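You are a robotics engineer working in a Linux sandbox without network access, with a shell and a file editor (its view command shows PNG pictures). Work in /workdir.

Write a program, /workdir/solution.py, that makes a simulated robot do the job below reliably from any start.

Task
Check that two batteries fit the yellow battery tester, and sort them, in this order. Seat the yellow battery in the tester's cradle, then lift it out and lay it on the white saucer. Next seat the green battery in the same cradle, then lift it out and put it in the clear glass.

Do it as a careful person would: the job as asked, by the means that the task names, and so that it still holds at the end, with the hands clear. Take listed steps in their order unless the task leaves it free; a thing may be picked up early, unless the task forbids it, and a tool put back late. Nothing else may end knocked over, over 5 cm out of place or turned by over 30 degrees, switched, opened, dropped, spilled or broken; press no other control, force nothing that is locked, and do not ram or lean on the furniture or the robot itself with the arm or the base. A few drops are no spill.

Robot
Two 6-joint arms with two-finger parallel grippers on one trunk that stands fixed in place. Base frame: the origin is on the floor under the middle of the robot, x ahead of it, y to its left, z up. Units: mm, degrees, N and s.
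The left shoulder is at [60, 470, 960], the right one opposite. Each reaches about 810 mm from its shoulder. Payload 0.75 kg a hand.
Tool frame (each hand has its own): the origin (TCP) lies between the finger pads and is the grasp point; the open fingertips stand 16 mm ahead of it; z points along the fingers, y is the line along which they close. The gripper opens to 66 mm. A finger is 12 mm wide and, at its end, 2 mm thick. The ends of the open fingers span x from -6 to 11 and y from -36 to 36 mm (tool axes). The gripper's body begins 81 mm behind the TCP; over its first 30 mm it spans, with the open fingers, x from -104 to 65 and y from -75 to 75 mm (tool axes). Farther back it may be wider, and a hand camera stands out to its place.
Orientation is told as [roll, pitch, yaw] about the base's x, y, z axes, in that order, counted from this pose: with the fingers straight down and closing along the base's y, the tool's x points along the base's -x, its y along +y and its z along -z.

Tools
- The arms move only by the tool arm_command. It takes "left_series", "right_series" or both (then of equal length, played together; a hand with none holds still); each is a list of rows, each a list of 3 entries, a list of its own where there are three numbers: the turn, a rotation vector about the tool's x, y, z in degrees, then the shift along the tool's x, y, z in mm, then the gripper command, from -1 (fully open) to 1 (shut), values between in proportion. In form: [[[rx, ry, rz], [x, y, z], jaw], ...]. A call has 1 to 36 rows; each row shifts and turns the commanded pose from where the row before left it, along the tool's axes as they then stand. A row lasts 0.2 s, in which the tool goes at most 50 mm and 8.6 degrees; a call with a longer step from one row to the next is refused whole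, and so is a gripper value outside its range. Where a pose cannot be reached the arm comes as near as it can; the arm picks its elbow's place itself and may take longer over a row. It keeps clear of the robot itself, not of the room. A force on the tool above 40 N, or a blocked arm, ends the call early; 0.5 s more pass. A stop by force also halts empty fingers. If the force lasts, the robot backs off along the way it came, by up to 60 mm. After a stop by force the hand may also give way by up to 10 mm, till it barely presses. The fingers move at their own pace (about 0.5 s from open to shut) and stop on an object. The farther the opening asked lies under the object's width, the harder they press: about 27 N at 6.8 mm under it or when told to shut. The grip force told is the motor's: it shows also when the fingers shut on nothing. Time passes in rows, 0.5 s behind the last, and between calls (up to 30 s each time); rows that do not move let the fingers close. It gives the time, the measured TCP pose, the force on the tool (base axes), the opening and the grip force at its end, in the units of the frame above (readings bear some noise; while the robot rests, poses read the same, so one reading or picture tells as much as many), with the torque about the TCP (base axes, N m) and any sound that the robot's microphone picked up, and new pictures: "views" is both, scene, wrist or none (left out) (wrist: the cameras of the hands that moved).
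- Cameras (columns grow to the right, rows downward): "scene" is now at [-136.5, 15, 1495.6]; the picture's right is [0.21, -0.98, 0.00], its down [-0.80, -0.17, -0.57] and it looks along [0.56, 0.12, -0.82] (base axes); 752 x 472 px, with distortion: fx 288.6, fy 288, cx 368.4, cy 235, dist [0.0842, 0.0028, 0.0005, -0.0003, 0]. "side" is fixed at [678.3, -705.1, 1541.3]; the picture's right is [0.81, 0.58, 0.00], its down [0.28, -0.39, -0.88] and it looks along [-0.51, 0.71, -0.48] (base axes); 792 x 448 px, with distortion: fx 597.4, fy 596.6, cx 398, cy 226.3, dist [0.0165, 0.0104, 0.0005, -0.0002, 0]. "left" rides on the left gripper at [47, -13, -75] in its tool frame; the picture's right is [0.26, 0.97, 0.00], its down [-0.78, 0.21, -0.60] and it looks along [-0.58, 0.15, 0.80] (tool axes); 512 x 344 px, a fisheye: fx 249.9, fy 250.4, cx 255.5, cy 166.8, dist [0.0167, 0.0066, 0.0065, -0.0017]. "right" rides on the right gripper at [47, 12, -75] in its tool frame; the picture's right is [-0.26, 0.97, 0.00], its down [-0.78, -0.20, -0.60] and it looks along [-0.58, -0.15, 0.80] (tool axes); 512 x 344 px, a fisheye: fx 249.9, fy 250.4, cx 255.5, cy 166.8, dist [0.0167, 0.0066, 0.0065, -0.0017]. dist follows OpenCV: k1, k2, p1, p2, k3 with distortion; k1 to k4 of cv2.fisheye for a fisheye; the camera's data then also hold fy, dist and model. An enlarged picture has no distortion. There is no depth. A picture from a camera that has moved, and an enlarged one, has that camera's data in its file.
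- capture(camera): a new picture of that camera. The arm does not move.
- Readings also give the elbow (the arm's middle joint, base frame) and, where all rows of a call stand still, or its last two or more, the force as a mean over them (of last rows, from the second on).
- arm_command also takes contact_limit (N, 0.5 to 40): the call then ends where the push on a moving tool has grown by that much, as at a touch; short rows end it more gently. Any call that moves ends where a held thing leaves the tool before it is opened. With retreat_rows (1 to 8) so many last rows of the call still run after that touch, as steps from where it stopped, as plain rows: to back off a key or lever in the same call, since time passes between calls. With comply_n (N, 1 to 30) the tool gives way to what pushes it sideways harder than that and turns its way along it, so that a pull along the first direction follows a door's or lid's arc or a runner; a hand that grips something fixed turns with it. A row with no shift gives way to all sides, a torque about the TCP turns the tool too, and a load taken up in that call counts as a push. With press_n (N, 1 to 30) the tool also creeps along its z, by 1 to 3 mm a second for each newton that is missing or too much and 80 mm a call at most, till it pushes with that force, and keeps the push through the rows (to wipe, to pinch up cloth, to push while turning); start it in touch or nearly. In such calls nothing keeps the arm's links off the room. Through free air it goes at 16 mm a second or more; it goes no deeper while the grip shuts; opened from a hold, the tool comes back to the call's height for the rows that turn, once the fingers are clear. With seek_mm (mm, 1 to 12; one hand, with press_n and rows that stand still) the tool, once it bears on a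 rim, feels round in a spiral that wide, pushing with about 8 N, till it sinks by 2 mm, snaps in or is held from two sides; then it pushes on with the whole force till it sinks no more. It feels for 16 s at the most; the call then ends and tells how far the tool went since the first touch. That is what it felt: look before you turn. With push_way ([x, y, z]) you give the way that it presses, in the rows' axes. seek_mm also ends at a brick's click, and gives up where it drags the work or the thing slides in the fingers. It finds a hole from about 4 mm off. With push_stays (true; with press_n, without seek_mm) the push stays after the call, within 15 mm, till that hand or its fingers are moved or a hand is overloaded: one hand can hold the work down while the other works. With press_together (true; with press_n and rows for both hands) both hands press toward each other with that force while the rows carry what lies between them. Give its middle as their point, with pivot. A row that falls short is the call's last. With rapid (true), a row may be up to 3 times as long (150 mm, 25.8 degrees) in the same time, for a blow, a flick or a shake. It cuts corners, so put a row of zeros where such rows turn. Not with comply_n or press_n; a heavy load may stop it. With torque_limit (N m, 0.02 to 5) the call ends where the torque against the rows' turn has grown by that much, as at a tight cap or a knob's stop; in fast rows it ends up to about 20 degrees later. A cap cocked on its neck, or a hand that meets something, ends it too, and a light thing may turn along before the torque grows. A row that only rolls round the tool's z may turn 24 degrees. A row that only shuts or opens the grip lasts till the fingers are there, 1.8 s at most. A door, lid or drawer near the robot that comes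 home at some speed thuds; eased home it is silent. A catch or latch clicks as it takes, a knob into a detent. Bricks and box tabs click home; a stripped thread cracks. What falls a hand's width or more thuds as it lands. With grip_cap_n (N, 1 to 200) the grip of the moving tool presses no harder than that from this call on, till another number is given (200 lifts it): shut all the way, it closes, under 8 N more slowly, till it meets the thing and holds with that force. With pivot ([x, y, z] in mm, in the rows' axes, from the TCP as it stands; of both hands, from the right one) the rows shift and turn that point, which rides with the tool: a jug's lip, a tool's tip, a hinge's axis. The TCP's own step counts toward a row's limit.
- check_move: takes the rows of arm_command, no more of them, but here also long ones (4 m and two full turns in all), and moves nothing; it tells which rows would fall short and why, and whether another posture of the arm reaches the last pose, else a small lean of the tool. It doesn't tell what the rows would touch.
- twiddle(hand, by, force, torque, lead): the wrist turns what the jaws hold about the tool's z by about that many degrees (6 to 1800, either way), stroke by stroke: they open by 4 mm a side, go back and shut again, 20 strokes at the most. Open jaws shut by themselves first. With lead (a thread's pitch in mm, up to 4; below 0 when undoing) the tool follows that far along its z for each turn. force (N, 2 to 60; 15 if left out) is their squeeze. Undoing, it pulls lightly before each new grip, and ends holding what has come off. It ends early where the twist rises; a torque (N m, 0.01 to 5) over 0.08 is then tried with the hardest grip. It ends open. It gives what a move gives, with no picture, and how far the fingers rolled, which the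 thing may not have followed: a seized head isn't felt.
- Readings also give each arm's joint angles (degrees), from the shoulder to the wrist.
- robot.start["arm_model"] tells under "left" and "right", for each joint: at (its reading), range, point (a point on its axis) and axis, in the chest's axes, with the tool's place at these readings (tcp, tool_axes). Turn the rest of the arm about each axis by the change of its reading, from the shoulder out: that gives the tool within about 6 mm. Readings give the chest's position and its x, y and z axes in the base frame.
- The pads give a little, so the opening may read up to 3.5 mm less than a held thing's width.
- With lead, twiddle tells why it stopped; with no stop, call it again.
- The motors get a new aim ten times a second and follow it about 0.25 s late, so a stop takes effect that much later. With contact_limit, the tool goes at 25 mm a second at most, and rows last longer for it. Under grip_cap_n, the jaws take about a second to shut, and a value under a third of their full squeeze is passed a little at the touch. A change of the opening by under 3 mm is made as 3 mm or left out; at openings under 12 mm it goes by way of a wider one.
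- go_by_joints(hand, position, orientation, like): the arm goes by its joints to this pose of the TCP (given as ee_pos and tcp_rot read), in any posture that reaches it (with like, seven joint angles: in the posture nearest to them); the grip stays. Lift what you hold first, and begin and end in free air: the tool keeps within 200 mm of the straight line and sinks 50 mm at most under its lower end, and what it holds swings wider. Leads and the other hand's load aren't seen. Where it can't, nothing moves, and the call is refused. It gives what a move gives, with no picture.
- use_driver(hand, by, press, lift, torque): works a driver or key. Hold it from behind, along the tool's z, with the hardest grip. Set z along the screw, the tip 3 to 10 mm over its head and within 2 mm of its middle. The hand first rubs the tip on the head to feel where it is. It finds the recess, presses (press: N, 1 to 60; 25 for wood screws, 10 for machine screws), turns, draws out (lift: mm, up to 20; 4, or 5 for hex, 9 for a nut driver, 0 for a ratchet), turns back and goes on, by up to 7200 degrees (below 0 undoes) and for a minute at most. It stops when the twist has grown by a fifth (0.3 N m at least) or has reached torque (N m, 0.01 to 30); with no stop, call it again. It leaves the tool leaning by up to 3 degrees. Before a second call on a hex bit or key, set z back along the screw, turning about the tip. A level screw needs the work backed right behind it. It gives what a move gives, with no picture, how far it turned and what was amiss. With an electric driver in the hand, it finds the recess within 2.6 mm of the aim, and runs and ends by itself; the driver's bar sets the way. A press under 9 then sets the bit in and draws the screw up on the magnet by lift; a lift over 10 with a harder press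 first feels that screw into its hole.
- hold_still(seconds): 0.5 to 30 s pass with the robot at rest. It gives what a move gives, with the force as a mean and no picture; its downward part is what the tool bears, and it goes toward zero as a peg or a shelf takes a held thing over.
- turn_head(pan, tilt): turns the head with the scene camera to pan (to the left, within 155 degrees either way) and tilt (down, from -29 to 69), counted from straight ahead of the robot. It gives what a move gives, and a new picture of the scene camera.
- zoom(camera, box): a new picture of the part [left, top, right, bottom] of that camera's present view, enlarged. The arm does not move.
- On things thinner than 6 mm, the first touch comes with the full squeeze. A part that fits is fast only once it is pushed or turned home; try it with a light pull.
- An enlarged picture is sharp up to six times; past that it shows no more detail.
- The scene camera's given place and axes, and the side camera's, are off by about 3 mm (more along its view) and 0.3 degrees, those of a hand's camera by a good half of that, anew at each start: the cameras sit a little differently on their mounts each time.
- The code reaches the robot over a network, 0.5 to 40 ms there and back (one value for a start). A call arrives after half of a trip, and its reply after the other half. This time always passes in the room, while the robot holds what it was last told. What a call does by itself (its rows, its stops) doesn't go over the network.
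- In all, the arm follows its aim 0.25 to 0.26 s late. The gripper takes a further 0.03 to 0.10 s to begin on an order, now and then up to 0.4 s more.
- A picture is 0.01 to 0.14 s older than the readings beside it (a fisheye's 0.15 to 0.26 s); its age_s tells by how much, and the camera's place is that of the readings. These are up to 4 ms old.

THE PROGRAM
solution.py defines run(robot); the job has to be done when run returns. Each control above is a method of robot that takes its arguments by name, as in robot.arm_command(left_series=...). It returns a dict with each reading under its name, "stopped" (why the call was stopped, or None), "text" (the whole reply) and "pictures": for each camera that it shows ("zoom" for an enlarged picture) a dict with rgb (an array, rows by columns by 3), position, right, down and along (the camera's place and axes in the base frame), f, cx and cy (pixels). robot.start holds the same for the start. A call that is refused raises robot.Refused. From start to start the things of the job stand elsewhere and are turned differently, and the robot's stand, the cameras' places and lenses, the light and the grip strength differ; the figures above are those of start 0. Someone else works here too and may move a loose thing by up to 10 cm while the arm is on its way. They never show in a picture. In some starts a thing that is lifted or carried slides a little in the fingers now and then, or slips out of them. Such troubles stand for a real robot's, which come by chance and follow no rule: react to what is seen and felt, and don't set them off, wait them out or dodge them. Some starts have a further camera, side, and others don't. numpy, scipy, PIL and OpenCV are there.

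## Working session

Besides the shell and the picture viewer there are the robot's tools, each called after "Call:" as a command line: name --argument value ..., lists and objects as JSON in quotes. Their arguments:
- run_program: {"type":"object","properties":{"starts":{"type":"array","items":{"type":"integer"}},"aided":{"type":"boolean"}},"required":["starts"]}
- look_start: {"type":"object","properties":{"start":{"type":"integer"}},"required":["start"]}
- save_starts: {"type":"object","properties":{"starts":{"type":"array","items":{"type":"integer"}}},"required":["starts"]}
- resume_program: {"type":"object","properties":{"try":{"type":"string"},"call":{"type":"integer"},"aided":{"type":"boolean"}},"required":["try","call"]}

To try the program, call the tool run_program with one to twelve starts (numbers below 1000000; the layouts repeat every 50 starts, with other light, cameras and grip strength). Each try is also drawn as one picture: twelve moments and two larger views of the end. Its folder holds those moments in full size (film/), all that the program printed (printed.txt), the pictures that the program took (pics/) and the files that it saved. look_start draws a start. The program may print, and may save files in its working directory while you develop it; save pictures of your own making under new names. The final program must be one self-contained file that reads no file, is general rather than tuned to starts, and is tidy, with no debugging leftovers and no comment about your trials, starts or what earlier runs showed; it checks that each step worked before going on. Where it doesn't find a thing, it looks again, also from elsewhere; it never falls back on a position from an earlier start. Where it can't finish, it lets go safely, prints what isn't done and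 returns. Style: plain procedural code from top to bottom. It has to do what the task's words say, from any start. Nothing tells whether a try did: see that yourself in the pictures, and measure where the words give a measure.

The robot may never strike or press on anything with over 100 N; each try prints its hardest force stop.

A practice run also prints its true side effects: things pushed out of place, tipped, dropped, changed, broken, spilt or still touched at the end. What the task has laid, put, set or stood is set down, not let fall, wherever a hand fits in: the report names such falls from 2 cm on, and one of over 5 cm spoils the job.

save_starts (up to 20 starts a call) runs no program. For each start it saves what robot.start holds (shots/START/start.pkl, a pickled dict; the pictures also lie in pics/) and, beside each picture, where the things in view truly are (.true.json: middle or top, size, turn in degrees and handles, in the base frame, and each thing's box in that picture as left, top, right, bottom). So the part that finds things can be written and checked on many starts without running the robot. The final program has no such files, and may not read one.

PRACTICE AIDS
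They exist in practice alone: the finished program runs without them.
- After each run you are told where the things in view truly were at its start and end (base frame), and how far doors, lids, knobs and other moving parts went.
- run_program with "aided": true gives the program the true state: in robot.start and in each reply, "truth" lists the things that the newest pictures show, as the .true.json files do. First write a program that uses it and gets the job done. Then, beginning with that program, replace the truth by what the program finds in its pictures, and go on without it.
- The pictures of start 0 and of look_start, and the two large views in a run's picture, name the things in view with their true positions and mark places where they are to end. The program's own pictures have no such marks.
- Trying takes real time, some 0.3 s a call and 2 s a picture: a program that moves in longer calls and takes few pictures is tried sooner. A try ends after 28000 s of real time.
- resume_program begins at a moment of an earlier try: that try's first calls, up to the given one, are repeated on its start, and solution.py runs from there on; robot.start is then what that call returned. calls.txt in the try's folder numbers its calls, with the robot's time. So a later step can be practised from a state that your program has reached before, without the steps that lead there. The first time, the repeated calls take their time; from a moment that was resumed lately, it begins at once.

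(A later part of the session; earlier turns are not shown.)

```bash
        cell = np.unravel_index(best.argmax(), best.shape)
        places.append(pose((x[cell], y[cell], COUNTER + foot), (0, 0, turns[best_turn[cell]])))
        best[np.hypot(x - x[cell], y - y[cell]) < 15] = 0
    return places


def search(world, name):
    """Look for the thing on the whole counter."""
    (near, far), (right, left) = SEARCH_AREA
    area = box_corners((near, right, COUNTER), (far, left, COUNTER + GLASS_HEIGHT))
    picture = enlarge(world, "scene", apply(view_of(world, "scene", "room"), area))
    for place in likely_places(world, picture, name):
        turn_doubt = 0.01 if name in ("glass", "saucer") else 8
        assume(world, name, place, (8, 8, 0.2, 0.05, 0.05, turn_doubt))
        if look(world, "scene", name)[0]:
            return True
    world.frames.pop(name, None)
    return False


def locate(world, name):
    """Make sure where the thing is now; if it is not seen, clear the view and look again from other angles."""
    if name in world.frames and look(world, "scene", name)[0] or search(world, name):
        return
    for aside in (0, 15, -15):
        stand_back(world, "left", 2 * aside)
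        face_counter(world, aside)
        if "tester" in world.frames and name != "tester":
            look(world, "scene", "tester")
        if search(world, name):
            return
    raise RuntimeError(f"the {name} is not to be seen")


# ---------------------------------------------------------------- room for the hand

def distances(world, points, leave_out=()):
    """About how far each point is from the counter and the things on it."""
    nearest = points[:, 2] - COUNTER
    for name in {"tester", "saucer", "glass", *BATTERIES} & set(world.frames) - set(world.holder) - set(leave_out):
        local = apply(inv(world.frames[name]), points)
        radius = norm(local[:, :2], axis=1)
        if name == "tester":
            apart = np.min([np.c_[abs(local - middle)[:, :2] - half[:2], local[:, 2] - middle[2] - half[2]].max(axis=1)
                            for middle, half, *_ in TESTER_PARTS], axis=0)
        elif name == "saucer":
            apart = np.maximum(radius - SAUCER_RADII[-1], local[:, 2] - np.interp(radius, SAUCER_RADII, SAUCER_HEIGHTS))
        elif name == "glass":
            apart = np.maximum(radius - GLASS_RIM - GLASS_WALL, local[:, 2] - GLASS_HEIGHT)
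        else:
            apart = np.maximum(abs(local[:, 0]) - BATTERY_HALF, norm(local[:, 1:], axis=1) - BATTERY_RADIUS)
        nearest = np.minimum(nearest, apart)
    return nearest


def awkwardness(world, hand, target, points, rise, leave_out):
    """A cost for a pose and the way up from it: too little room, reaching far over the counter, or out of reach."""
    arm = world.arms[hand]
    if max(norm(apply(raised(target, height), arm.wrist) - arm.shoulder) for height in (0, rise)) > WRIST_REACH:
        return np.inf
    placed = apply(target, points)
    wanted = np.clip((FINGER[0][0] - points[:, 2]) / 4, 0, 20)
    lack = max(0, (wanted - distances(world, placed, leave_out)).max())
    crowding = max(0, 130 - norm(placed[:, :2] - arm.shoulder[:2], axis=1).min())
    overreach = max(0, placed[:, 0].max() - world.frames["tester"][0, 3] - 170)
    return 2 * lack + 0.3 * lack ** 2 + crowding + 0.5 * overreach


def choose(world, hand, options, gap, rise, leave_out):
    """The cheapest of the options (cost, tool pose) that the arm can take, as (cost, tool pose)."""
    arm, points = world.arms[hand], hand_points(gap)
    rated = sorted(((cost + awkwardness(world, hand, target, points, rise, leave_out), target) for cost, target in options),
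                   key=lambda option: option[0])
    best = np.inf, None
    for cost, target in rated:
        if cost >= best[0]:
            break
        joints = posture(arm, raised(target, rise))
        cost += 0.02 * abs(joints[5] - arm.joints[5])
        if abs(joints[5]) < 165 and 15 < joints[4] < 120 and abs(joints[3]) < 100 and cost < best[0]:
            best = cost, target
    return best


# ---------------------------------------------------------------- moving

def play(world, hand, aims, gap=None):
    """Send the motors through these joint aims and wait for the arm to rest."""
    arm = world.arms[hand]
    arm.asked_gap = arm.asked_gap if gap is None else gap
    jaw = float(np.clip(1 - arm.asked_gap / 33, -1, 1))
    steps = [arm.aim]
    for aim in aims:
        step = twist(inv(forward(arm, steps[-1])) @ forward(arm, aim))
        steps += list(np.linspace(steps[-1], aim, 2 + int(max(norm(step[:3]) / 40, norm(step[3:]) / 7.5)))[1:])
    steps += [steps[-1]] * 3
    for first in range(0, len(steps) - 1, 36):
        part = steps[first:first + 37]
        moves = [twist(inv(forward(arm, before)) @ forward(arm, after)) for before, after in zip(part, part[1:])]
        reply = world.robot.arm_command(**{hand + "_series": [[move[3:].tolist(), move[:3].tolist(), jaw] for move in moves]})
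        joints = inverse(arm, read_pose(reply, hand), np.array(reply[hand + "_joint angles"])[JOINTS])
        doubt(world, hand, 0.025 * np.sqrt(abs(joints - arm.joints)))
        arm.aim, arm.joints, arm.gap = part[-1], joints, reply[hand + "_finger_gap"]
        trouble = reply["stopped"] or ("out of reach" if "out of reach" in reply["text"] else None)
        if trouble:
            arm.aim = joints + (arm.rising + arm.falling) / 2
        for name in [name for name in world.holder if world.holder[name] == hand and arm.gap < 7]:
            del world.holder[name], world.frames[name]
            trouble = f"the {name} slipped out of the fingers"
        if trouble:
            raise RuntimeError(trouble)


def follow(world, hand, path):
    """Move through these true joint angles, aiming each motor past them by the lag that its friction makes."""
    arm = world.arms[hand]
    before, reached, lag, aims = arm.joints, arm.joints, arm.aim - arm.joints, []
    run = np.zeros(6)
    for joints in path:
        step = joints - arm.errors - reached
        step[ELBOW] = max(step[ELBOW], LEAST_ELBOW - reached[ELBOW])
        step[abs(step) < 0.05] = 0
        lag = np.where(step > 0, np.maximum(lag, arm.rising - 0.1), np.where(step < 0, np.minimum(lag, arm.falling + 0.1), lag))
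        run = np.where(run * step < 0, step, run + step)
        reached = reached + step
        aims.append(reached + lag)
    play(world, hand, aims)
    lag, run = arm.aim - arm.joints, run + arm.joints - reached
    rose, fell = run > 0.15, run < -0.15
    arm.rising = np.where(rose, 0.3 * arm.rising + 0.7 * lag, arm.rising)
    arm.falling = np.where(fell, 0.3 * arm.falling + 0.7 * lag, arm.falling)
    band = np.clip(arm.rising - arm.falling, FRICTION, 3 * FRICTION)
    arm.rising, arm.falling = np.where(fell, arm.falling + band, arm.rising), np.where(rose, arm.rising - band, arm.falling)


def miss_of(world, hand, target):
    return apply(target, GRIP_POINT) - apply(tool_pose(world, hand), GRIP_POINT)


def go_straight(world, hand, target, tolerance=4.0, pace=5.0):
    """Go to a nearby pose in a straight line and correct until the fingertips are within the tolerance of it."""
    arm = world.arms[hand]
    for _ in range(8):
        here, path = tool_pose(world, hand), [arm.joints + arm.errors]
        way = twist(inv(here) @ target)
        count = 1 + int(max(norm(way[:3]) / pace, norm(way[3:]) / 3))
        for share in np.arange(1, count + 1) / count:
            path.append(inverse(arm, here @ pose(share * way[:3], share * way[3:]), path[-1]))
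        follow(world, hand, path[1:])
        if norm(miss_of(world, hand, target)) < tolerance:
            break


def rise(world, hand, height):
    go_straight(world, hand, raised(tool_pose(world, hand), height), tolerance=8)


def travel(world, hand, target):
    """Go up, across and down to a pose in free air, no higher than the things on the way make it necessary."""
    arm, here = world.arms[hand], tool_pose(world, hand)
    points = np.vstack([hand_points(arm.gap)] + [apply(world.frames[name], battery_points())
                                                 for name in world.holder if world.holder[name] == hand])
    heights = [apply(end, GRIP_POINT)[2] for end in (here, target)]
    wanted = min([22] + [distances(world, apply(end, points)).min() - 2 for end in (here, target)])
    best = -np.inf, None, None
    for level in max(heights) + np.arange(0, 141, 20):
        first = inverse(arm, raised(here, level - heights[0]), arm.joints)
        last = posture(arm, raised(target, level - heights[1]))
        count = 2 + int(max(norm(target[:2, 3] - here[:2, 3]) / 16, abs(last - first).max() / 5))
        path = []
        for share in np.interp(np.arange(count + 3), (0, 2, count, count + 2), (0, 1, count - 1, count)) / count:
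            joints = first + share * (last - first)
            between = forward(arm, joints)
            path.append(inverse(arm, raised(between, level - apply(between, GRIP_POINT)[2]), joints))
        room = min(distances(world, apply(forward(arm, joints), points)).min() for joints in path)
        if room > best[0]:
            best = room, level, path
        if room >= max(wanted, 15):
            break
    _, level, path = best
    if level - heights[0] > 5:
        go_straight(world, hand, raised(here, level - heights[0]), tolerance=10, pace=14)
    follow(world, hand, path)
    go_straight(world, hand, target, pace=14)


def stand_back(world, hand, aside=0):
    """Take the hand up and to its own side, clear of the things and of the head camera's view."""
    arm = world.arms[hand]
    inward = 25 + aside if hand == "left" else 10
    heading = -np.sign(arm.shoulder[1]) * inward
    target = pose(arm.shoulder, (0, 0, heading)) @ pose((280, 0, 170)) @ FINGERS_DOWN
    if norm(miss_of(world, hand, target)) > 80 or aside:
        travel(world, hand, target)


# ---------------------------------------------------------------- taking a battery

def grasp_options(battery, tip_drop, wanted_pitch):
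    """Tool poses that hold the battery across its axis with the lowest fingertip so far under its middle."""
    axis = battery[:3, 0]
    heading = np.degrees(np.arctan2(axis[1], axis[0]))
    tips = np.vstack([solid[:4] for solid in finger_solids(2 * BATTERY_RADIUS, FINGER[:2])])
    options = []
    for flip, pitch, roll in product((0, 180), range(-40, 41, 5), (0, -7, 7, -15, 15, -25, 25)):
        along = pose(turn=(0, 0, heading + flip))
        target = along @ pose(turn=(roll, 0, 0)) @ pose(turn=(0, pitch, 0)) @ FINGERS_DOWN
        # A leaning hand that is to lower the battery end first takes it near the other end.
        off_middle = np.sign(pitch) * 12 * np.sign(axis @ along[:3, 0]) if wanted_pitch else 0
        turned = apply(target, tips)
        lowest = np.r_[turned.mean(axis=0)[:2], turned[:, 2].min()]
        sideways = along[:3, 1] * tip_drop * np.tan(np.radians(roll))
        target[:3, 3] = battery[:3, 3] + off_middle * axis + sideways - (0, 0, tip_drop) - lowest
        options.append((0.6 * abs(abs(pitch) - wanted_pitch) + 1.2 * abs(roll), target))
    return options


def in_cradle(world, name):
    local = inv(world.frames["tester"]) @ world.frames[name]
    return np.all(abs(local[:3, 3] - (0, 0, BATTERY_RADIUS)) < (4.5, 5, 2)) and abs(local[1, 0]) > np.cos(np.radians(9))


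def measure_held(world, hand, name, *others):
    """See how the battery sits in the fingers, and the other things with it."""
    doubt(world, name, (1, 0.1, 0.3, 0, 1, 0.3))
    seen = look(world, hand, name, *others)
    if not seen[0]:
        doubt(world, name, (5, 0.3, 2, 0, 12, 1))
        seen[0] = look(world, hand, name)[0]
    return seen


def pick(world, hand, name, wanted_pitch=0):
    arm = world.arms[hand]
    seated = in_cradle(world, name)
    tip_drop = BATTERY_RADIUS - (RAIL_HEIGHT - 0.5 if seated else 1.5)
    _, target = choose(world, hand, grasp_options(world.frames[name], tip_drop, wanted_pitch), APPROACH_GAP, 40, [name])
    if target is None:
        raise RuntimeError(f"the {name} is out of reach")
    grasp = inv(world.frames[name]) @ target
    play(world, hand, [], APPROACH_GAP)
    travel(world, hand, raised(target, 40))
    for height, tolerance in ((16, 1.5), (0, 0.9)):
        names = ("fingers", "tester", name) if seated else ("fingers", name)
        if not look(world, hand, *names)[-1] and not seated:
            raise RuntimeError(f"the {name} is no longer where it was seen")
        go_straight(world, hand, raised(world.frames[name] @ grasp, height), tolerance, pace=4)
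    if not look(world, hand, *names)[-1] and not seated:
        raise RuntimeError(f"the {name} is not between the fingers")
    if norm(miss_of(world, hand, world.frames[name] @ grasp)) > 1.2:
        go_straight(world, hand, world.frames[name] @ grasp, 0.9)
    play(world, hand, [arm.aim] * 2, 0)
    if not 9 < arm.gap < 17:
        raise RuntimeError(f"the fingers did not close on the {name}")
    held = inv(tool_pose(world, hand)) @ world.frames[name]
    axis = unit(held[:3, 0] * (1, 0, 1))
    held[:3, :3], held[1, 3] = np.c_[axis, (0, 1, 0), np.cross(axis, (0, 1, 0))], 0
    world.holder[name] = hand
    assume(world, name, held, (1, 0.3, 0.7, 0.01, 2, 1))
    rise(world, hand, 35)
    measure_held(world, hand, name)


# ---------------------------------------------------------------- putting a battery down

def let_go(world, hand, name, gap=RELEASE_GAP):
    """Open the fingers a little, and expect the battery to lie level under them."""
    lying = tool_pose(world, hand) @ world.frames[name]
    del world.holder[name]
    heading = np.degrees(np.arctan2(lying[1, 0], lying[0, 0]))
    assume(world, name, pose(lying[:3, 3], (0, 0, heading)), (2, 2, 2, 0.01, 3, 3))
    play(world, hand, [world.arms[hand].aim] * 3, gap)


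def cradle_pose(world, name, flip, roll, height):
    """The tool's pose that holds the battery along the cradle, its underside so high over the floor."""
    held = world.frames[name]
    upright = 0 if held[2, 2] < 0 else 180
    lying = pose((0, 0, BATTERY_RADIUS + height), (0, 0, flip)) @ pose(turn=(upright + roll, 0, 0))
    return world.frames["tester"] @ lying @ inv(held)


def seat(world, hand, name):
    ways = list(product((90, -90), (0, -7, 7, -14, 14)))
    options = [(1.5 * abs(roll), cradle_pose(world, name, flip, roll, 3)) for flip, roll in ways]
    _, target = choose(world, hand, options, RELEASE_GAP, 30, [])
    if target is None:
        raise RuntimeError("the cradle is out of reach")
    flip, roll = next(way for way, option in zip(ways, options) if option[1] is target)
    travel(world, hand, raised(target, 30))
    if not measure_held(world, hand, name, "tester")[1]:
        raise RuntimeError("the tester is no longer where it was seen")
    go_straight(world, hand, cradle_pose(world, name, flip, roll, 12), 1.0, pace=4)
    measure_held(world, hand, name, "tester")
    tips = apply(inv(world.frames["tester"]) @ cradle_pose(world, name, flip, roll, 0), hand_points(RELEASE_GAP))
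    target = cradle_pose(world, name, flip, roll, max(0.5, RAIL_HEIGHT + 0.5 - tips[:, 2].min()))
    go_straight(world, hand, target, 0.9, pace=2)
    look(world, hand, "tester")
    if norm(miss_of(world, hand, target)) > 2.5:
        raise RuntimeError(f"the {name} does not go down into the cradle")
    let_go(world, hand, name, 22)
    rise(world, hand, 35)
    look(world, hand, "tester", name)
    look(world, "scene", "tester", name)
    local = inv(world.frames["tester"]) @ world.frames[name]
    if not in_cradle(world, name):
        assume(world, name, world.frames["tester"] @ pose((0, 0, 6.9), (0, 0, 90)), (1, 1, .2, .01, .1, 2))


def laying_options(world, hand, name, spot, spread):
    """Tool poses that lay the held battery on a level place at the spot, or up to the spread short of it."""
    held = world.frames[name]
    outward = unit((spot - world.arms[hand].shoulder) * (1, 1, 0))
    lowest = np.vstack([apply(held, battery_points()), *finger_solids(RELEASE_GAP + 2, FINGER[:2])])
    options = []
    for heading, lean, short in product(range(0, 360, 10), range(0, 56, 5), (0, spread / 2, spread)):
        target = pose(turn=lean * np.cross(outward, (0, 0, 1))) @ pose(turn=(0, 0, heading)) @ FINGERS_DOWN
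        middle = (target @ held)[:3, 3]
        drop = middle[2] - apply(target, lowest)[:, 2].min() + 1
        target[:3, 3] = spot - short * outward + (0, 0, drop) - middle
        options.append((2 * (drop - BATTERY_RADIUS) + 0.3 * lean + 0.02 * short ** 2, target))
    return options


def lay_on_saucer(world, hand, name):
    well = apply(world.frames["saucer"], (0, 0, SAUCER_HEIGHTS[0]))
    _, target = choose(world, hand, laying_options(world, hand, name, well, 22), RELEASE_GAP, 35, [])
    if target is None:
        raise RuntimeError("the saucer is out of reach")
    placing = inv(world.frames["saucer"]) @ target
    travel(world, hand, raised(target, 35))
    if not measure_held(world, hand, name, "saucer")[1]:
        raise RuntimeError("the saucer is no longer where it was seen")
    go_straight(world, hand, raised(world.frames["saucer"] @ placing, 8), 2.5, pace=4)
    go_straight(world, hand, world.frames["saucer"] @ placing, 1.3, pace=2)
    let_go(world, hand, name, RELEASE_GAP + 2)
    rise(world, hand, 35)


def glass_options(world, name):
    """Tool poses that hold the battery as low in the glass as the fingers go without touching it."""
    held = world.frames[name]
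    battery = apply(held, battery_points())
    points = np.vstack([battery, hand_points(RELEASE_GAP)])
    inside = GLASS_RIM - GLASS_WALL / 2 - 2.5
    radii = (0, GLASS_FLOOR_RADIUS - 2.5, inside, inside + 1, inside + 16, inside + 30)
    floors = (GLASS_FLOOR + 1, GLASS_FLOOR + 1, GLASS_HEIGHT, GLASS_HEIGHT + 3, GLASS_HEIGHT + 10, 0)
    options = []
    for pitch in range(-35, 36, 5):
        trials = []
        for offset in range(-20, 21):
            target = pose(turn=(0, pitch, 0)) @ FINGERS_DOWN
            target[:3, 3] = (offset, 0, 0) - apply(target, GRIP_POINT)
            placed = apply(target, points)
            target = raised(target, (np.interp(norm(placed[:, :2], axis=1), radii, floors) - placed[:, 2]).max())
            heights = apply(target, battery)[:, 2]
            trials.append((heights.min() + heights.mean() - 2 * GLASS_FLOOR + 0.1 * abs(pitch), target))
        cost, target = min(trials, key=lambda trial: trial[0])
        options += [(cost, world.frames["glass"] @ pose(turn=(0, 0, heading)) @ target) for heading in range(0, 360, 15)]
    return options


def put_in_glass(world, hand, name):
    _, target = choose(world, hand, glass_options(world, name), RELEASE_GAP, 85, ["glass"])
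    if target is None:
        raise RuntimeError("the glass is out of reach")
    placing = inv(world.frames["glass"]) @ target
    depth = GLASS_HEIGHT - apply(placing @ world.frames[name], battery_points())[:, 2].min()
    travel(world, hand, raised(target, depth + 20))
    for height, tolerance in ((depth + 4, 1.5), (15, 1.2), (0, 1.2)):
        if not measure_held(world, hand, name, "glass")[1]:
            raise RuntimeError("the glass is no longer where it was seen")
        go_straight(world, hand, raised(world.frames["glass"] @ placing, height), tolerance, pace=3)
    look(world, hand, "glass")
    look(world, "scene", "glass")
    let_go(world, hand, name)
    rise(world, hand, 60)
    look(world, hand, "glass")
    look(world, "scene", "glass")


def run(robot):
    world = new_world(robot)
    face_counter(world)
    for name in ("tester", "saucer", "glass", *BATTERIES):
        locate(world, name)
    stand_back(world, "right")
    look(world, "left", "fingers")
    for heading, height in ((-45, 150), (-100, 120)):
        travel(world, "left", world.frames["tester"] @ pose((30, -20, height), (0, 0, heading)) @ FINGERS_DOWN)
        look(world, "left", "fingers", "tester")
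    for name in BATTERIES:
        locate(world, name)
        pick(world, "left", name)
        seat(world, "left", name)
        pick(world, "left", name, 35 if name == "green battery" else 0)
        (put_in_glass if name == "green battery" else lay_on_saucer)(world, "left", name)
    stand_back(world, "left")
E
cat > dev.py <<'E'

# ---- dev harness
import pickle, copy, traceback
np.set_printoptions(precision=1, suppress=True, linewidth=200)
_L=[]; _last={}
def _wrap(fn):
    f=globals()[fn]
    def g(world,*a,**k):
        print('>>',fn,[x for x in a if isinstance(x,(str,int,float))],'call',_last.get('n'))
        if fn=='let_go':
            b=tool_pose(world,a[0])@world.frames[a[1]]; print('   RELEASE mid',b[:3,3],'low %.1f'%apply(b,battery_points())[:,2].min(),'axis',np.round(b[:3,0]*100),'toolz',np.round(tool_pose(world,a[0])[:3,2]*100))
        return f(world,*a,**k)
    globals()[fn]=g
for _f in ('pick','seat','lay_on_saucer','put_in_glass','locate','search','stand_back','let_go','travel'): _wrap(_f)
_fit=fit_outline
def fit_outline(picture,colour,expected,spread,name,gap):
    o=_fit(picture,colour,expected,spread,name,gap); _last['fit']=(o,expected,spread,gap); return o
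_measure=measure
def measure(world,picture,camera,name,*a,**k):
    snap=copy.deepcopy({k:v for k,v in vars(world).items() if k not in('robot','lenses','empty')})
    ok=_measure(world,picture,camera,name,*a,**k); o,e,sp,gap=_last['fit']
    print(f'  M{len(_L)} {camera} {name} {"ok" if ok else "FAIL"} share {o[2]:.2f} chi {o[0]@inv(sp)@o[0]:.0f} d',o[0],'at',world.frames[name][:3,3] if name in world.frames else '', 'err',world.arms[camera].errors if camera in HANDS else '')
    _L.append(dict(picture=picture,camera=camera,name=name,ok=ok,expected=e,spread=sp,gap=gap,view=e@pose(o[0][:3],o[0][3:]),world=snap,lenses=dict(world.lenses)))
    return ok
_gs=go_straight
def go_straight(world,hand,target,*a,**k):
    _last['miss']=[];_last['target']=target
    o=_gs(world,hand,target,*a,**k); print('  go',apply(target,GRIP_POINT),*_last['miss']); _last['target']=None; return o
_follow=follow
def follow(world,hand,path):
    _follow(world,hand,path)
    if _last.get('target') is not None:_last['miss'].append(miss_of(world,hand,_last['target']))
_play=play
def play(world,hand,aims,gap=None):
    _play(world,hand,aims,gap)
    if gap is not None: print('  gap',gap,'->',world.arms[hand].gap,'F',_last['r'][hand+'_finger_force'])
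_choose=choose
def choose(world,hand,*a,**k):
    o=_choose(world,hand,*a,**k); print('  choose',hand,'%.1f'%o[0],None if o[1] is None else (np.round(o[1][:3,2]*100),posture(world.arms[hand],o[1]))); return o
class _R:
    def __init__(s,r): s._r=r; s.start=r.start; s.Refused=r.Refused; _last['n']=0
    def __getattr__(s,n):
        def f(**k):
            r=getattr(s._r,n)(**k); _last['n']+=1
            if n=='arm_command':
                _last['r']=r
                x=[l for l in r['text'].split('\n') if not l.startswith(('left_','right_','clock','chest','head'))]
                if x or r['stopped']: print('  !! call',_last['n'],r['clock'],r['stopped'],x,r['left_ee_pos'],r['left_finger_gap'],r['left_wrist_force'])
            return r
        return f
_run=run
def run(robot):
    import io,contextlib
    buf=io.StringIO()
    try:
        with contextlib.redirect_stdout(buf):
            try: _run(_R(robot))
            except Exception: print(traceback.format_exc())
    finally:
        pickle.dump(_L,open('log.pkl','wb')); open('log.txt','w').write(buf.getvalue())
        print('\n'.join(l[:160] for l in buf.getvalue().split('\n') if not l.startswith((' ','>>')))[-600:])
E
cat > ov.py <<'E'
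import sys,pickle
from core import *
from mont import mont
L=pickle.load(open(sys.argv[1]+'/log.pkl','rb'));ims=[]
for i in sys.argv[3:]:
    e=L[int(i)];im=e['picture']['rgb'].copy()
    for v,c in((e['view'],(0,0,255) if e['ok'] else (255,0,0)),):
        U=drawn_outline(e['picture'],v,e['name'],e['gap'])[1]
        for u in U[::2]:cv2.circle(im,tuple(np.round(u).astype(int)),1,c,-1)
    if im.shape[1]>512:
        x=int(np.clip(U[:,0].mean()-256,0,im.shape[1]-512));im=im[:,x:x+512].copy()
    cv2.putText(im,i,(5,20),0,.7,(255,255,255),2);ims.append(im)
mont(ims,int(sys.argv[2]),'v/a.png')
E
cat core.py dev.py > solution.py; python3 - <<'E'
import pickle,time,json
from core import *
np.set_printoptions(precision=1, suppress=True, linewidth=200)
s=pickle.load(open('shots/0/start.pkl','rb'))
w=new_world(SimpleNamespace(start=s)); assume(w,"scene camera", np.eye(4), (3, 3, 6, 0.35, 0.35, 0.35))
for n in ("tester", "saucer", "glass", *BATTERIES):
    t=time.time();p=likely_places(w,s['pictures']['scene'],n);print(n,[twist(x) for x in p],time.time()-t); assume(w,n,p[0],(8,8,.2,.05,.05,5)); print(measure(w,s['pictures']['scene'],'scene',n),twist(w.frames[n]))
t=time.time();c,T=choose(w,'left',grasp_options(w.frames[BATTERIES[0]],5,0),26,40,[BATTERIES[0]]);print(c,T,posture(w.arms['left'],T),posture(w.arms['right'],T),time.time()-t)
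n=BATTERIES[1]
for wp in (0,5,20,35):
    w.holder.clear();w.frames[n]=w.frames['tester']@pose((0,0,6.9),(0,0,90))
    c,T=choose(w,'left',grasp_options(w.frames[n],3.4,wp),26,40,[n]);print(c,T[:3,2]*100,posture(w.arms['left'],T))
    w.frames[n]=inv(T)@w.frames[n];w.holder[n]='left'
    t=time.time();c,T=choose(w,'left',glass_options(w,n),18.5,85,['glass']);b=apply(T@w.frames[n],battery_points());print('  ',c,T[:3,2]*100,posture(w.arms['left'],T),b[:,2].min()-892,b[:,2].mean()-899,time.time()-t)
E
```

```text
tester [] 1.4654619693756104Traceback (most recent call last):
  File "<stdin>", line 7, in <module>
IndexError: list index out of range
```

```bash
cd /workdir && wc -l core.py dev.py && sed -n 1,420p core.py
```

```text
  882 core.py
   61 dev.py
  943 total
"""Seat two batteries in the tester in turn, then put the yellow one on the saucer and the green one in the glass.

The head camera finds the things. Their outlines are then fitted in enlarged pictures, and one Kalman filter keeps
their poses together with the errors of the joints and of the cameras' mounts. Lengths are in mm, angles in degrees,
and a pose is a 4 x 4 matrix.
"""
from itertools import product
from types import SimpleNamespace

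import cv2
import numpy as np
from numpy.linalg import inv, norm
from scipy.ndimage import map_coordinates
from scipy.spatial.transform import Rotation

HANDS = ("left", "right")
BATTERIES = ("yellow battery", "green battery")
STATES = HANDS + BATTERIES + ("tester", "saucer", "glass", "scene camera", "left camera", "right camera")
JOINTS = [0, 1, 3, 4, 5, 6]
ELBOW = 2

COUNTER = 880.0
SEARCH_AREA = ((160, 620), (-340, 560))
BATTERY_RADIUS, BATTERY_HALF = 6.9, 24.2
GLASS_HEIGHT, GLASS_FLOOR, GLASS_RIM, GLASS_FLOOR_RADIUS, GLASS_WALL = 92.0, 12.0, 33.6, 25.5, 3.6
SAUCER_RADII, SAUCER_HEIGHTS = (0, 40, 48, 70), (8, 8, 15, 18)

# The tester's parts about the middle of the cradle's floor: middle, half size, rounding, edge directions, yellow or not.
TESTER_PARTS = (
    ((37.9, 0, -9), (60, 45, 9), 4.9, (0, 1), 1),
    ((12, 0, 2.1), (2, 26, 2.1), 1.5, (1,), -1),
    ((-12, 0, 2.1), (2, 26, 2.1), 1.5, (1,), -1),
    ((0, 30.9, 7), (14, 3, 0.1), 0, (0,), -1),
    ((0, -30.9, 7), (14, 3, 0.1), 0, (0,), -1),
    ((40, 0, 1.9), (8, 17, 1.9), 1, (0, 1), -1),
    ((75, 0, 0.2), (12, 32, 0.1), 0, (0, 1), -1),
)
TESTER_HEIGHT, RAIL_HEIGHT = 18.0, 4.0

# Sections of a finger in the tool frame: z, x from and to, y from and to (counted from half the opening).
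FINGER = ((16, -1.3, 8.6, -0.15, 1.5), (-28, -17.5, 17.2, 4.3, 21.3), (-39, -22, 20, 5, 25), (-46, -31, 31, 4, 26),
          (-58, -30, 30, 4, 26))
# Boxes round the rail, the two camera housings and the wrist, in the tool frame.
HAND_BODY = (((-32, -78, -100), (14, 78, -76)), ((-108, -24, -135), (-55, 24, -92)), ((44, -24, -94), (66, 24, -72)),
             ((-40, -28, -200), (22, 28, -100)))
GRIP_POINT = np.array([3.5, 0, 12])
FINGERS_DOWN = np.diag([-1.0, 1, -1, 1])
APPROACH_GAP, RELEASE_GAP = 26.0, 18.5
WRIST_REACH, LEAST_ELBOW = 597.0, 22.0
FRICTION = np.array([0.15, 1.0, 0.35, 0.1, 0.2, 0.15])


# ---------------------------------------------------------------- geometry

def pose(shift=(0, 0, 0), turn=(0, 0, 0)):
    matrix = np.eye(4)
    matrix[:3, :3] = cv2.Rodrigues(np.radians(np.array(turn, float)))[0]
    matrix[:3, 3] = shift
    return matrix


def twist(matrix):
    """Shift and rotation vector of a pose."""
    return np.r_[matrix[:3, 3], Rotation.from_matrix(matrix[:3, :3]).as_rotvec(degrees=True)]


def apply(matrix, points):
    return np.asarray(points, float) @ matrix[:3, :3].T + matrix[:3, 3]


def unit(vectors):
    return vectors / (norm(vectors, axis=-1, keepdims=True) + 1e-12)


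def raised(matrix, height):
    return pose((0, 0, height)) @ matrix


def box_corners(low, high):
    return np.array([(x, y, z) for z in (low[2], high[2]) for y in (low[1], high[1]) for x in (low[0], high[0])], float)


def fill(corners, counts):
    """A grid of points through the solid with these eight corners."""
    x, y, z = (np.linspace((1, 0), (0, 1), count) for count in counts)
    return np.einsum("ak,bj,ci,kjid->abcd", z, y, x, corners.reshape(2, 2, 2, 3)).reshape(-1, 3)


def finger_solids(gap, sections=FINGER):
    return [np.array([(x, side * (gap / 2 + y), z) for z, *bounds in pair for y in bounds[2:] for x in bounds[:2]])
            for pair in zip(sections, sections[1:]) for side in (1, -1)]


def hand_points(gap):
    fingers = finger_solids(gap)
    return np.vstack([fill(solid, (3, 2, 30)) for solid in fingers[:2]] + [fill(solid, (3, 2, 3)) for solid in fingers[2:]]
                     + [fill(box_corners(*box), (3, 7, 3)) for box in HAND_BODY])


def battery_points():
    angles = np.radians(np.arange(0, 360, 30))
    return np.array([(x, 7 * np.cos(a), 7 * np.sin(a)) for x in (-25, 0, 25) for a in angles])


# ---------------------------------------------------------------- outlines: points and outward normals, seen from an eye

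def solid_outline(corners, rounding, directions, eye):
    points, normals = [], []
    for direction, index in product(directions, range(8)):
        if index >> direction & 1:
            continue
        first, last = corners[index], corners[index | 1 << direction]
        normal = unit(np.cross(last - first, first - eye))
        depths = (corners - first) @ normal
        if depths.max() > 1e-6 and depths.min() < -1e-6:
            continue
        normal = -normal * np.sign(depths.sum())
        inset = 1.3 * unit(last - first)
        edge = np.linspace(first + inset, last - inset, int(norm(last - first) / 2.4))
        points.append(edge + rounding * normal)
        normals.append(np.tile(normal, (len(edge), 1)))
    return np.vstack(points), np.vstack(normals)


def ring_outline(radius, height, thickness, sides, eye):
    angles = np.radians(np.arange(0, 360, 5))
    radial = np.c_[np.cos(angles), np.sin(angles), 0 * angles]
    circle = radius * radial + (0, 0, height)
    normals = unit(np.cross(circle - eye, np.cross((0, 0, 1), radial)))
    return [(circle + side * thickness / 2 * normals, side * normals) for side in sides]


def battery_outline(eye):
    axis = np.array([1.0, 0, 0])
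    toward = unit(eye * (0, 1, 1))
    across = np.cross(axis, toward)
    grazing = np.arccos(min(1, BATTERY_RADIUS / norm(eye[1:])))
    pieces = []
    for side in (1, -1):
        normal = np.cos(grazing) * toward + side * np.sin(grazing) * across
        line = np.outer(np.linspace(2 - BATTERY_HALF, BATTERY_HALF - 2, 20), axis)
        pieces.append((line + BATTERY_RADIUS * normal, np.tile(normal, (20, 1))))
        angles = np.linspace(-1.1, 1.1, 10) + (np.pi if side * eye[0] > BATTERY_HALF else 0)
        radial = np.outer(np.cos(angles), toward) + np.outer(np.sin(angles), across)
        arc = side * BATTERY_HALF * axis + (BATTERY_RADIUS - 0.3) * radial
        normals = unit(np.cross(np.cross(axis, radial), arc - eye))
        pieces.append((arc, normals * np.sign(side * normals[:, :1])))
    return pieces


def outline(name, eye, gap=0):
    if name == "tester":
        pieces = []
        for middle, half, rounding, directions, sign in TESTER_PARTS:
            inner = np.array(half) - rounding
            points, normals = solid_outline(box_corners(middle - inner, middle + inner), rounding, directions, eye)
            pieces.append((points, sign * normals))
    elif name == "glass":
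        pieces = ring_outline(GLASS_RIM, GLASS_HEIGHT - 0.8, GLASS_WALL, (1, -1), eye)
    elif name == "saucer":
        pieces = ring_outline(SAUCER_RADII[-1] - 0.7, SAUCER_HEIGHTS[-1] - 1, 2, (1,), eye)
    elif name == "fingers":
        pieces = [solid_outline(solid, 0, (0, 2), eye) for solid in finger_solids(gap, FINGER[:2])]
        pieces = [(points[points[:, 2] > -20], normals[points[:, 2] > -20]) for points, normals in pieces]
    else:
        pieces = battery_outline(eye)
    return np.vstack([points for points, _ in pieces]), np.vstack([normals for _, normals in pieces])


# ---------------------------------------------------------------- pictures

def told_pose(picture):
    matrix = pose(picture["position"])
    matrix[:3, :3] = Rotation.from_matrix(np.c_[picture["right"], picture["down"], picture["along"]]).as_matrix()
    return matrix


def pixels(picture, points):
    """Where points that are given in the camera's frame show in its picture."""
    flat = points[:, :2] / np.maximum(points[:, 2:], 1)
    radius = norm(flat, axis=1, keepdims=True) + 1e-9
    if picture.get("model") == "fisheye":
        angle = np.arctan(radius)
        flat = flat * angle / radius * np.polyval([*picture["dist"][::-1], 1], angle ** 2)
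    elif picture.get("model") == "radial":
        flat = flat * np.polyval([picture["dist"][1], picture["dist"][0], 1], radius ** 2)
    return flat * (picture["f"], picture.get("fy", picture["f"])) + (picture["cx"], picture["cy"])


def sample(image, places, outside=np.nan):
    return map_coordinates(image, [places[..., 1], places[..., 0]], order=1, cval=outside)


def likeness(rgb, name):
    """How much each pixel has the thing's colour: about 1 on the thing and 0 on the counter."""
    red, green, blue = cv2.split(np.log(cv2.GaussianBlur(rgb.astype(np.float32), (0, 0), 0.7) + 5))
    if name in ("tester", "yellow battery"):
        return np.clip((green - blue - 0.4) / 0.6, 0, 1.1)
    if name == "green battery":
        return np.clip(np.minimum((green - red + 0.15) / 0.6, (green - blue + 0.05) / 0.2), 0, 1)
    if name == "fingers":
        return np.clip((np.log(130) - red) / 0.8, 0, 1)
    return np.clip(1.2 - abs(blue - red + 0.1) / 0.5, 0, 1) * np.clip((red - np.log(45)) / 0.6, 0, 1)


def drawn_outline(picture, view, name, gap):
    """The outline's points, their pixels, their normals in the picture and the pixels to a millimetre."""
    points, normals = outline(name, inv(view)[:3, 3], gap)
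    places = pixels(picture, apply(view, points))
    outward = pixels(picture, apply(view, points + normals)) - places
    return points, places, unit(outward), np.median(norm(outward, axis=1))


def slide_outline(picture, colour, view, name, gap, span):
    """The view, shifted across the line of sight to where the outline matches best."""
    points, places, outward, scale = drawn_outline(picture, view, name, gap)
    steps = np.linspace(-span, span, 2 * int(span) + 1) * scale
    shifts = np.array(list(product(steps, steps)))[:, None]
    contrast = sample(colour, places - 1.7 * scale * outward + shifts) - sample(colour, places + 1.7 * scale * outward + shifts)
    shift = shifts[np.nan_to_num(contrast).sum(axis=1).argmax(), 0]
    middle = apply(view, points.mean(axis=0))
    ways = unit(np.array([np.cross((0, 1, 0), middle), np.cross(middle, (1, 0, 0))]))
    rates = pixels(picture, middle + ways) - pixels(picture, middle[None])
    return pose(np.linalg.solve(rates.T, shift) @ ways) @ view


def find_edges(colour, channels, places, outward, reach):
    """How far out from each place the thing's colour ends, and whether it does."""
    steps = np.arange(-reach - 2, reach + 2.01, 0.5)
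    lines = places[:, None] + steps[:, None] * outward[:, None]
    profile = sample(colour, lines)
    drop = np.nan_to_num(profile[:, :-8] - profile[:, 8:])
    steep = np.nan_to_num(profile[:, 3:-5] - profile[:, 5:-3])
    best = ((drop + steep) * (1 - 0.4 * abs(steps[4:-4]) / reach)).argmax(axis=1)
    rows = np.arange(len(places))
    shades = np.stack([sample(channel, lines, 0) for channel in channels], axis=-1)
    change = np.einsum("ijk,ik->ij", np.diff(shades, axis=1), shades[rows, best + 8] - shades[rows, best])
    between = steps[:-1] + 0.25
    near = abs(between - steps[best + 4][:, None]) < 2.3
    weights = np.maximum(change, 0) * np.maximum(np.nan_to_num(-np.diff(profile)), 0) ** 2 * near + 1e-9
    return weights @ between / weights.sum(axis=1), drop[rows, best] > 0.22


def fit_outline(picture, colour, expected, spread, name, gap):
    """Fit the thing's pose near the expected view: its change, the covariance left and the share of edges that agree."""
    span = np.clip(4 * np.sqrt(np.linalg.eigvalsh(spread[:3, :3])[-1]), 4, 25)
    change = np.r_[twist(inv(expected) @ slide_outline(picture, colour, expected, name, gap, span)), 0]
    channels = cv2.split(cv2.GaussianBlur(picture["rgb"].astype(np.float32), (0, 0), 0.6))
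    # The seventh unknown is how far blur puts all edges out of place.
    prior = np.diag([0.0] * 6 + [4.0])
    prior[:6, :6] = inv(spread)
    for reach in (3, 2, 1.2, 0.8, 0.8):
        points, places, outward, scale = drawn_outline(picture, expected @ pose(change[:3], change[3:6]), name, gap)
        reach = max(2.5, round(reach * scale))
        offsets, found = find_edges(colour, channels, places, outward, reach)
        for _ in range(3):
            trials = change + np.vstack([np.zeros(7), 0.01 * np.eye(7)])
            misses = np.array([((pixels(picture, apply(expected @ pose(trial[:3], trial[3:6]), points)) - places)
                                * outward).sum(axis=1) + trial[6] - offsets for trial in trials])
            slopes = 100 * (misses[1:] - misses[0])
            weights = found / (1 + (5 * misses[0] / reach) ** 2)
            information = slopes * weights @ slopes.T + prior
            change = change - np.linalg.solve(information, slopes @ (weights * misses[0]) + prior @ change)
    agree = found & (abs(misses[0]) < max(1.2, 0.45 * scale))
    shown = np.isfinite(sample(colour, places + 2 * outward) + sample(colour, places - 2 * outward))
    return change[:6], inv(information)[:6, :6], agree.sum() / max(shown.sum(), 0.4 * len(points))


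# ---------------------------------------------------------------- the arms' kinematics

def chain(model, joints):
    """The tool's pose in the chest's frame, and a point on each joint's axis with its direction."""
    moved, points, axes = np.eye(4), [], []
    for index, angle in zip(JOINTS, joints):
        axis, point = unit(np.array(model["axis"][index])), np.array(model["point"][index])
        points.append(apply(moved, point))
        axes.append(moved[:3, :3] @ axis)
        turn = pose(turn=axis * (angle - model["at"][index]))
        turn[:3, 3] = point - turn[:3, :3] @ point
        moved = moved @ turn
    return moved, np.array(points), np.array(axes)


def forward(arm, joints):
    return arm.chest @ chain(arm.model, joints)[0] @ arm.tool


def inverse(arm, target, guess):
    joints, target = np.array(guess, float), inv(arm.chest) @ target
    for _ in range(40):
        moved, points, axes = chain(arm.model, joints)
        tool = moved @ arm.tool
        error = np.r_[target[:3, 3] - tool[:3, 3], 200 * np.radians(twist(target @ inv(tool))[3:])]
        if norm(error) < 0.01:
            break
        slopes = np.c_[np.cross(axes, tool[:3, 3] - points), 200 * axes]
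        step = np.degrees(np.linalg.solve(slopes @ slopes.T + 4 * np.eye(6), slopes @ error))
        joints += step / max(1, abs(step).max() / 25)
        joints[ELBOW] = max(joints[ELBOW], 15)
    return joints


def posture(arm, target):
    """The true joint angles for a tool pose, with the elbow up and the forearm untwisted."""
    moved, points, axes = chain(arm.model, (0, 20, 70, 0, 80, 0))
    outward = target[:3, 3] - apply(arm.chest, points[1])
    waist = np.degrees(np.arctan2(outward[1], outward[0])) * np.sign(axes[0, 2])
    joints = np.array([waist, 20, 70, 0, 80, 0])
    turn = inv(forward(arm, joints)) @ target
    joints[5] = np.degrees(np.arctan2(turn[1, 0], turn[0, 0])) * np.sign(axes[5] @ (moved @ arm.tool)[:3, 2])
    joints = inverse(arm, target, joints)
    joints[5] = (joints[5] + 180) % 360 - 180
    return joints


def read_pose(reply, hand):
    matrix = pose(reply[hand + "_ee_pos"])
    matrix[:3, :3] = Rotation.from_euler("xyz", reply[hand + "_tcp_rot"], degrees=True).as_matrix()
    return matrix @ FINGERS_DOWN


# ---------------------------------------------------------------- what is known of the arms, the cameras and the things

def slot(name):
    return slice(6 * STATES.index(name), 6 * STATES.index(name) + 6)


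def doubt(world, name, deviations):
    world.covariance[slot(name), slot(name)] += np.diag(np.square(deviations))


def assume(world, name, frame, deviations):
    world.frames[name] = frame
    world.covariance[slot(name), :] = world.covariance[:, slot(name)] = 0
    doubt(world, name, deviations)


def new_world(robot):
    start = robot.start
    world = SimpleNamespace(robot=robot, arms={}, frames={}, holder={}, lenses=dict(start["pictures"]),
                            covariance=np.zeros((6 * len(STATES), 6 * len(STATES))))
    for hand in HANDS:
        model = start["arm_model"][hand]
        arm = SimpleNamespace(model=model, chest=pose(start["chest position"]), tool=pose(model["tcp"]),
                              errors=np.zeros(6), rising=FRICTION.copy(), falling=-FRICTION,
                              gap=start[hand + "_finger_gap"], asked_gap=start[hand + "_finger_gap"])
        arm.tool[:3, :3] = Rotation.from_matrix(np.array(model["tool_axes"]).T).as_matrix()
        arm.shoulder = apply(arm.chest, model["point"][1])
        arm.wrist = apply(inv(arm.tool), model["point"][5])
        arm.joints = inverse(arm, read_pose(start, hand), np.array(start[hand + "_joint angles"])[JOINTS])
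        arm.aim = arm.joints.copy()
        world.arms[hand] = arm
        doubt(world, hand, (1.2, 1, 1, 2.5, 2, 2.5))
        mount = inv(read_pose(start, hand)) @ told_pose(start["pictures"][hand])
        assume(world, hand + " camera", mount, (2, 2, 3, 0.2, 0.2, 0.2))
    return world


def tool_pose(world, hand, change=0):
    arm = world.arms[hand]
    return forward(arm, arm.joints + arm.errors + change)


def frame_of(world, name, change):
    return world.frames[name] @ pose(*change[slot(name)].reshape(2, 3))


def camera_pose(world, camera, change):
    mount = told_pose(world.lenses[camera]) if camera == "scene" else tool_pose(world, camera, change[slot(camera)])
    return mount @ frame_of(world, camera + " camera", change)


def view_of(world, camera, name, change=np.zeros(6 * len(STATES))):
    """The thing's pose in the camera's frame, if the estimate were changed by so much."""
    if name == "fingers":
        return inv(frame_of(world, camera + " camera", change))
    if name in world.holder:
        return inv(frame_of(world, camera + " camera", change)) @ frame_of(world, name, change)
    view = inv(camera_pose(world, camera, change))
    return view if name == "room" else view @ frame_of(world, name, change)


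def hidden_pixels(world, picture, camera, name):
    """Where the hands or a held battery cover the thing."""
    solids = []
    for hand, arm in world.arms.items():
        parts = finger_solids(arm.gap) if name != "fingers" else []
        parts += [apply(world.frames[held], battery_points()) for held in world.holder
                  if world.holder[held] == hand and held != name]
        if camera == "scene":
            parts += [box_corners(*box) for box in HAND_BODY]
        if camera in ("scene", hand):
            view = view_of(world, camera, "room") @ tool_pose(world, hand)
            solids += [apply(view, part) for part in parts]
    mask = np.zeros(picture["rgb"].shape[:2], np.uint8)
    for solid in solids:
        if solid[:, 2].min() > 1:
            cv2.fillConvexPoly(mask, cv2.convexHull(np.round(pixels(picture, solid)).astype(np.int32)), 1)
    return cv2.dilate(mask, np.ones((5, 5))) > 0


def measure(world, picture, camera, name):
    """Correct the estimate by the thing's outline in this picture; False if the thing is not where it is expected."""
    expected = view_of(world, camera, name)
    size = len(world.covariance)
    slopes = np.zeros((6, size))
    for state in {camera, camera + " camera", name} & set(STATES):
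        for index in range(size)[slot(state)]:
            slopes[:, index] = 100 * twist(inv(expected) @ view_of(world, camera, name, 0.01 * np.eye(size)[index]))
    eye = inv(expected)[:3, 3]
    depth_doubt, turn_doubt = {"tester": (0.003, 0.25), "fingers": (0.002, 0.2)}.get(name, (0.008, 0.8))
    spread = slopes @ world.covariance @ slopes.T + np.diag([0.25 ** 2] * 3 + [turn_doubt ** 2] * 3)
    spread[:3, :3] += np.outer(eye, eye) * depth_doubt ** 2
    colour = likeness(picture["rgb"], name)
    colour[hidden_pixels(world, picture, camera, name)] = np.nan
    gap = world.arms[camera].gap if camera in HANDS else 0
    change, left_over, share = fit_outline(picture, colour, expected, spread, name, gap)
    if share < 0.5 or change @ inv(spread) @ change > 40:
        return False
    gain = world.covariance @ slopes.T @ inv(spread)
```

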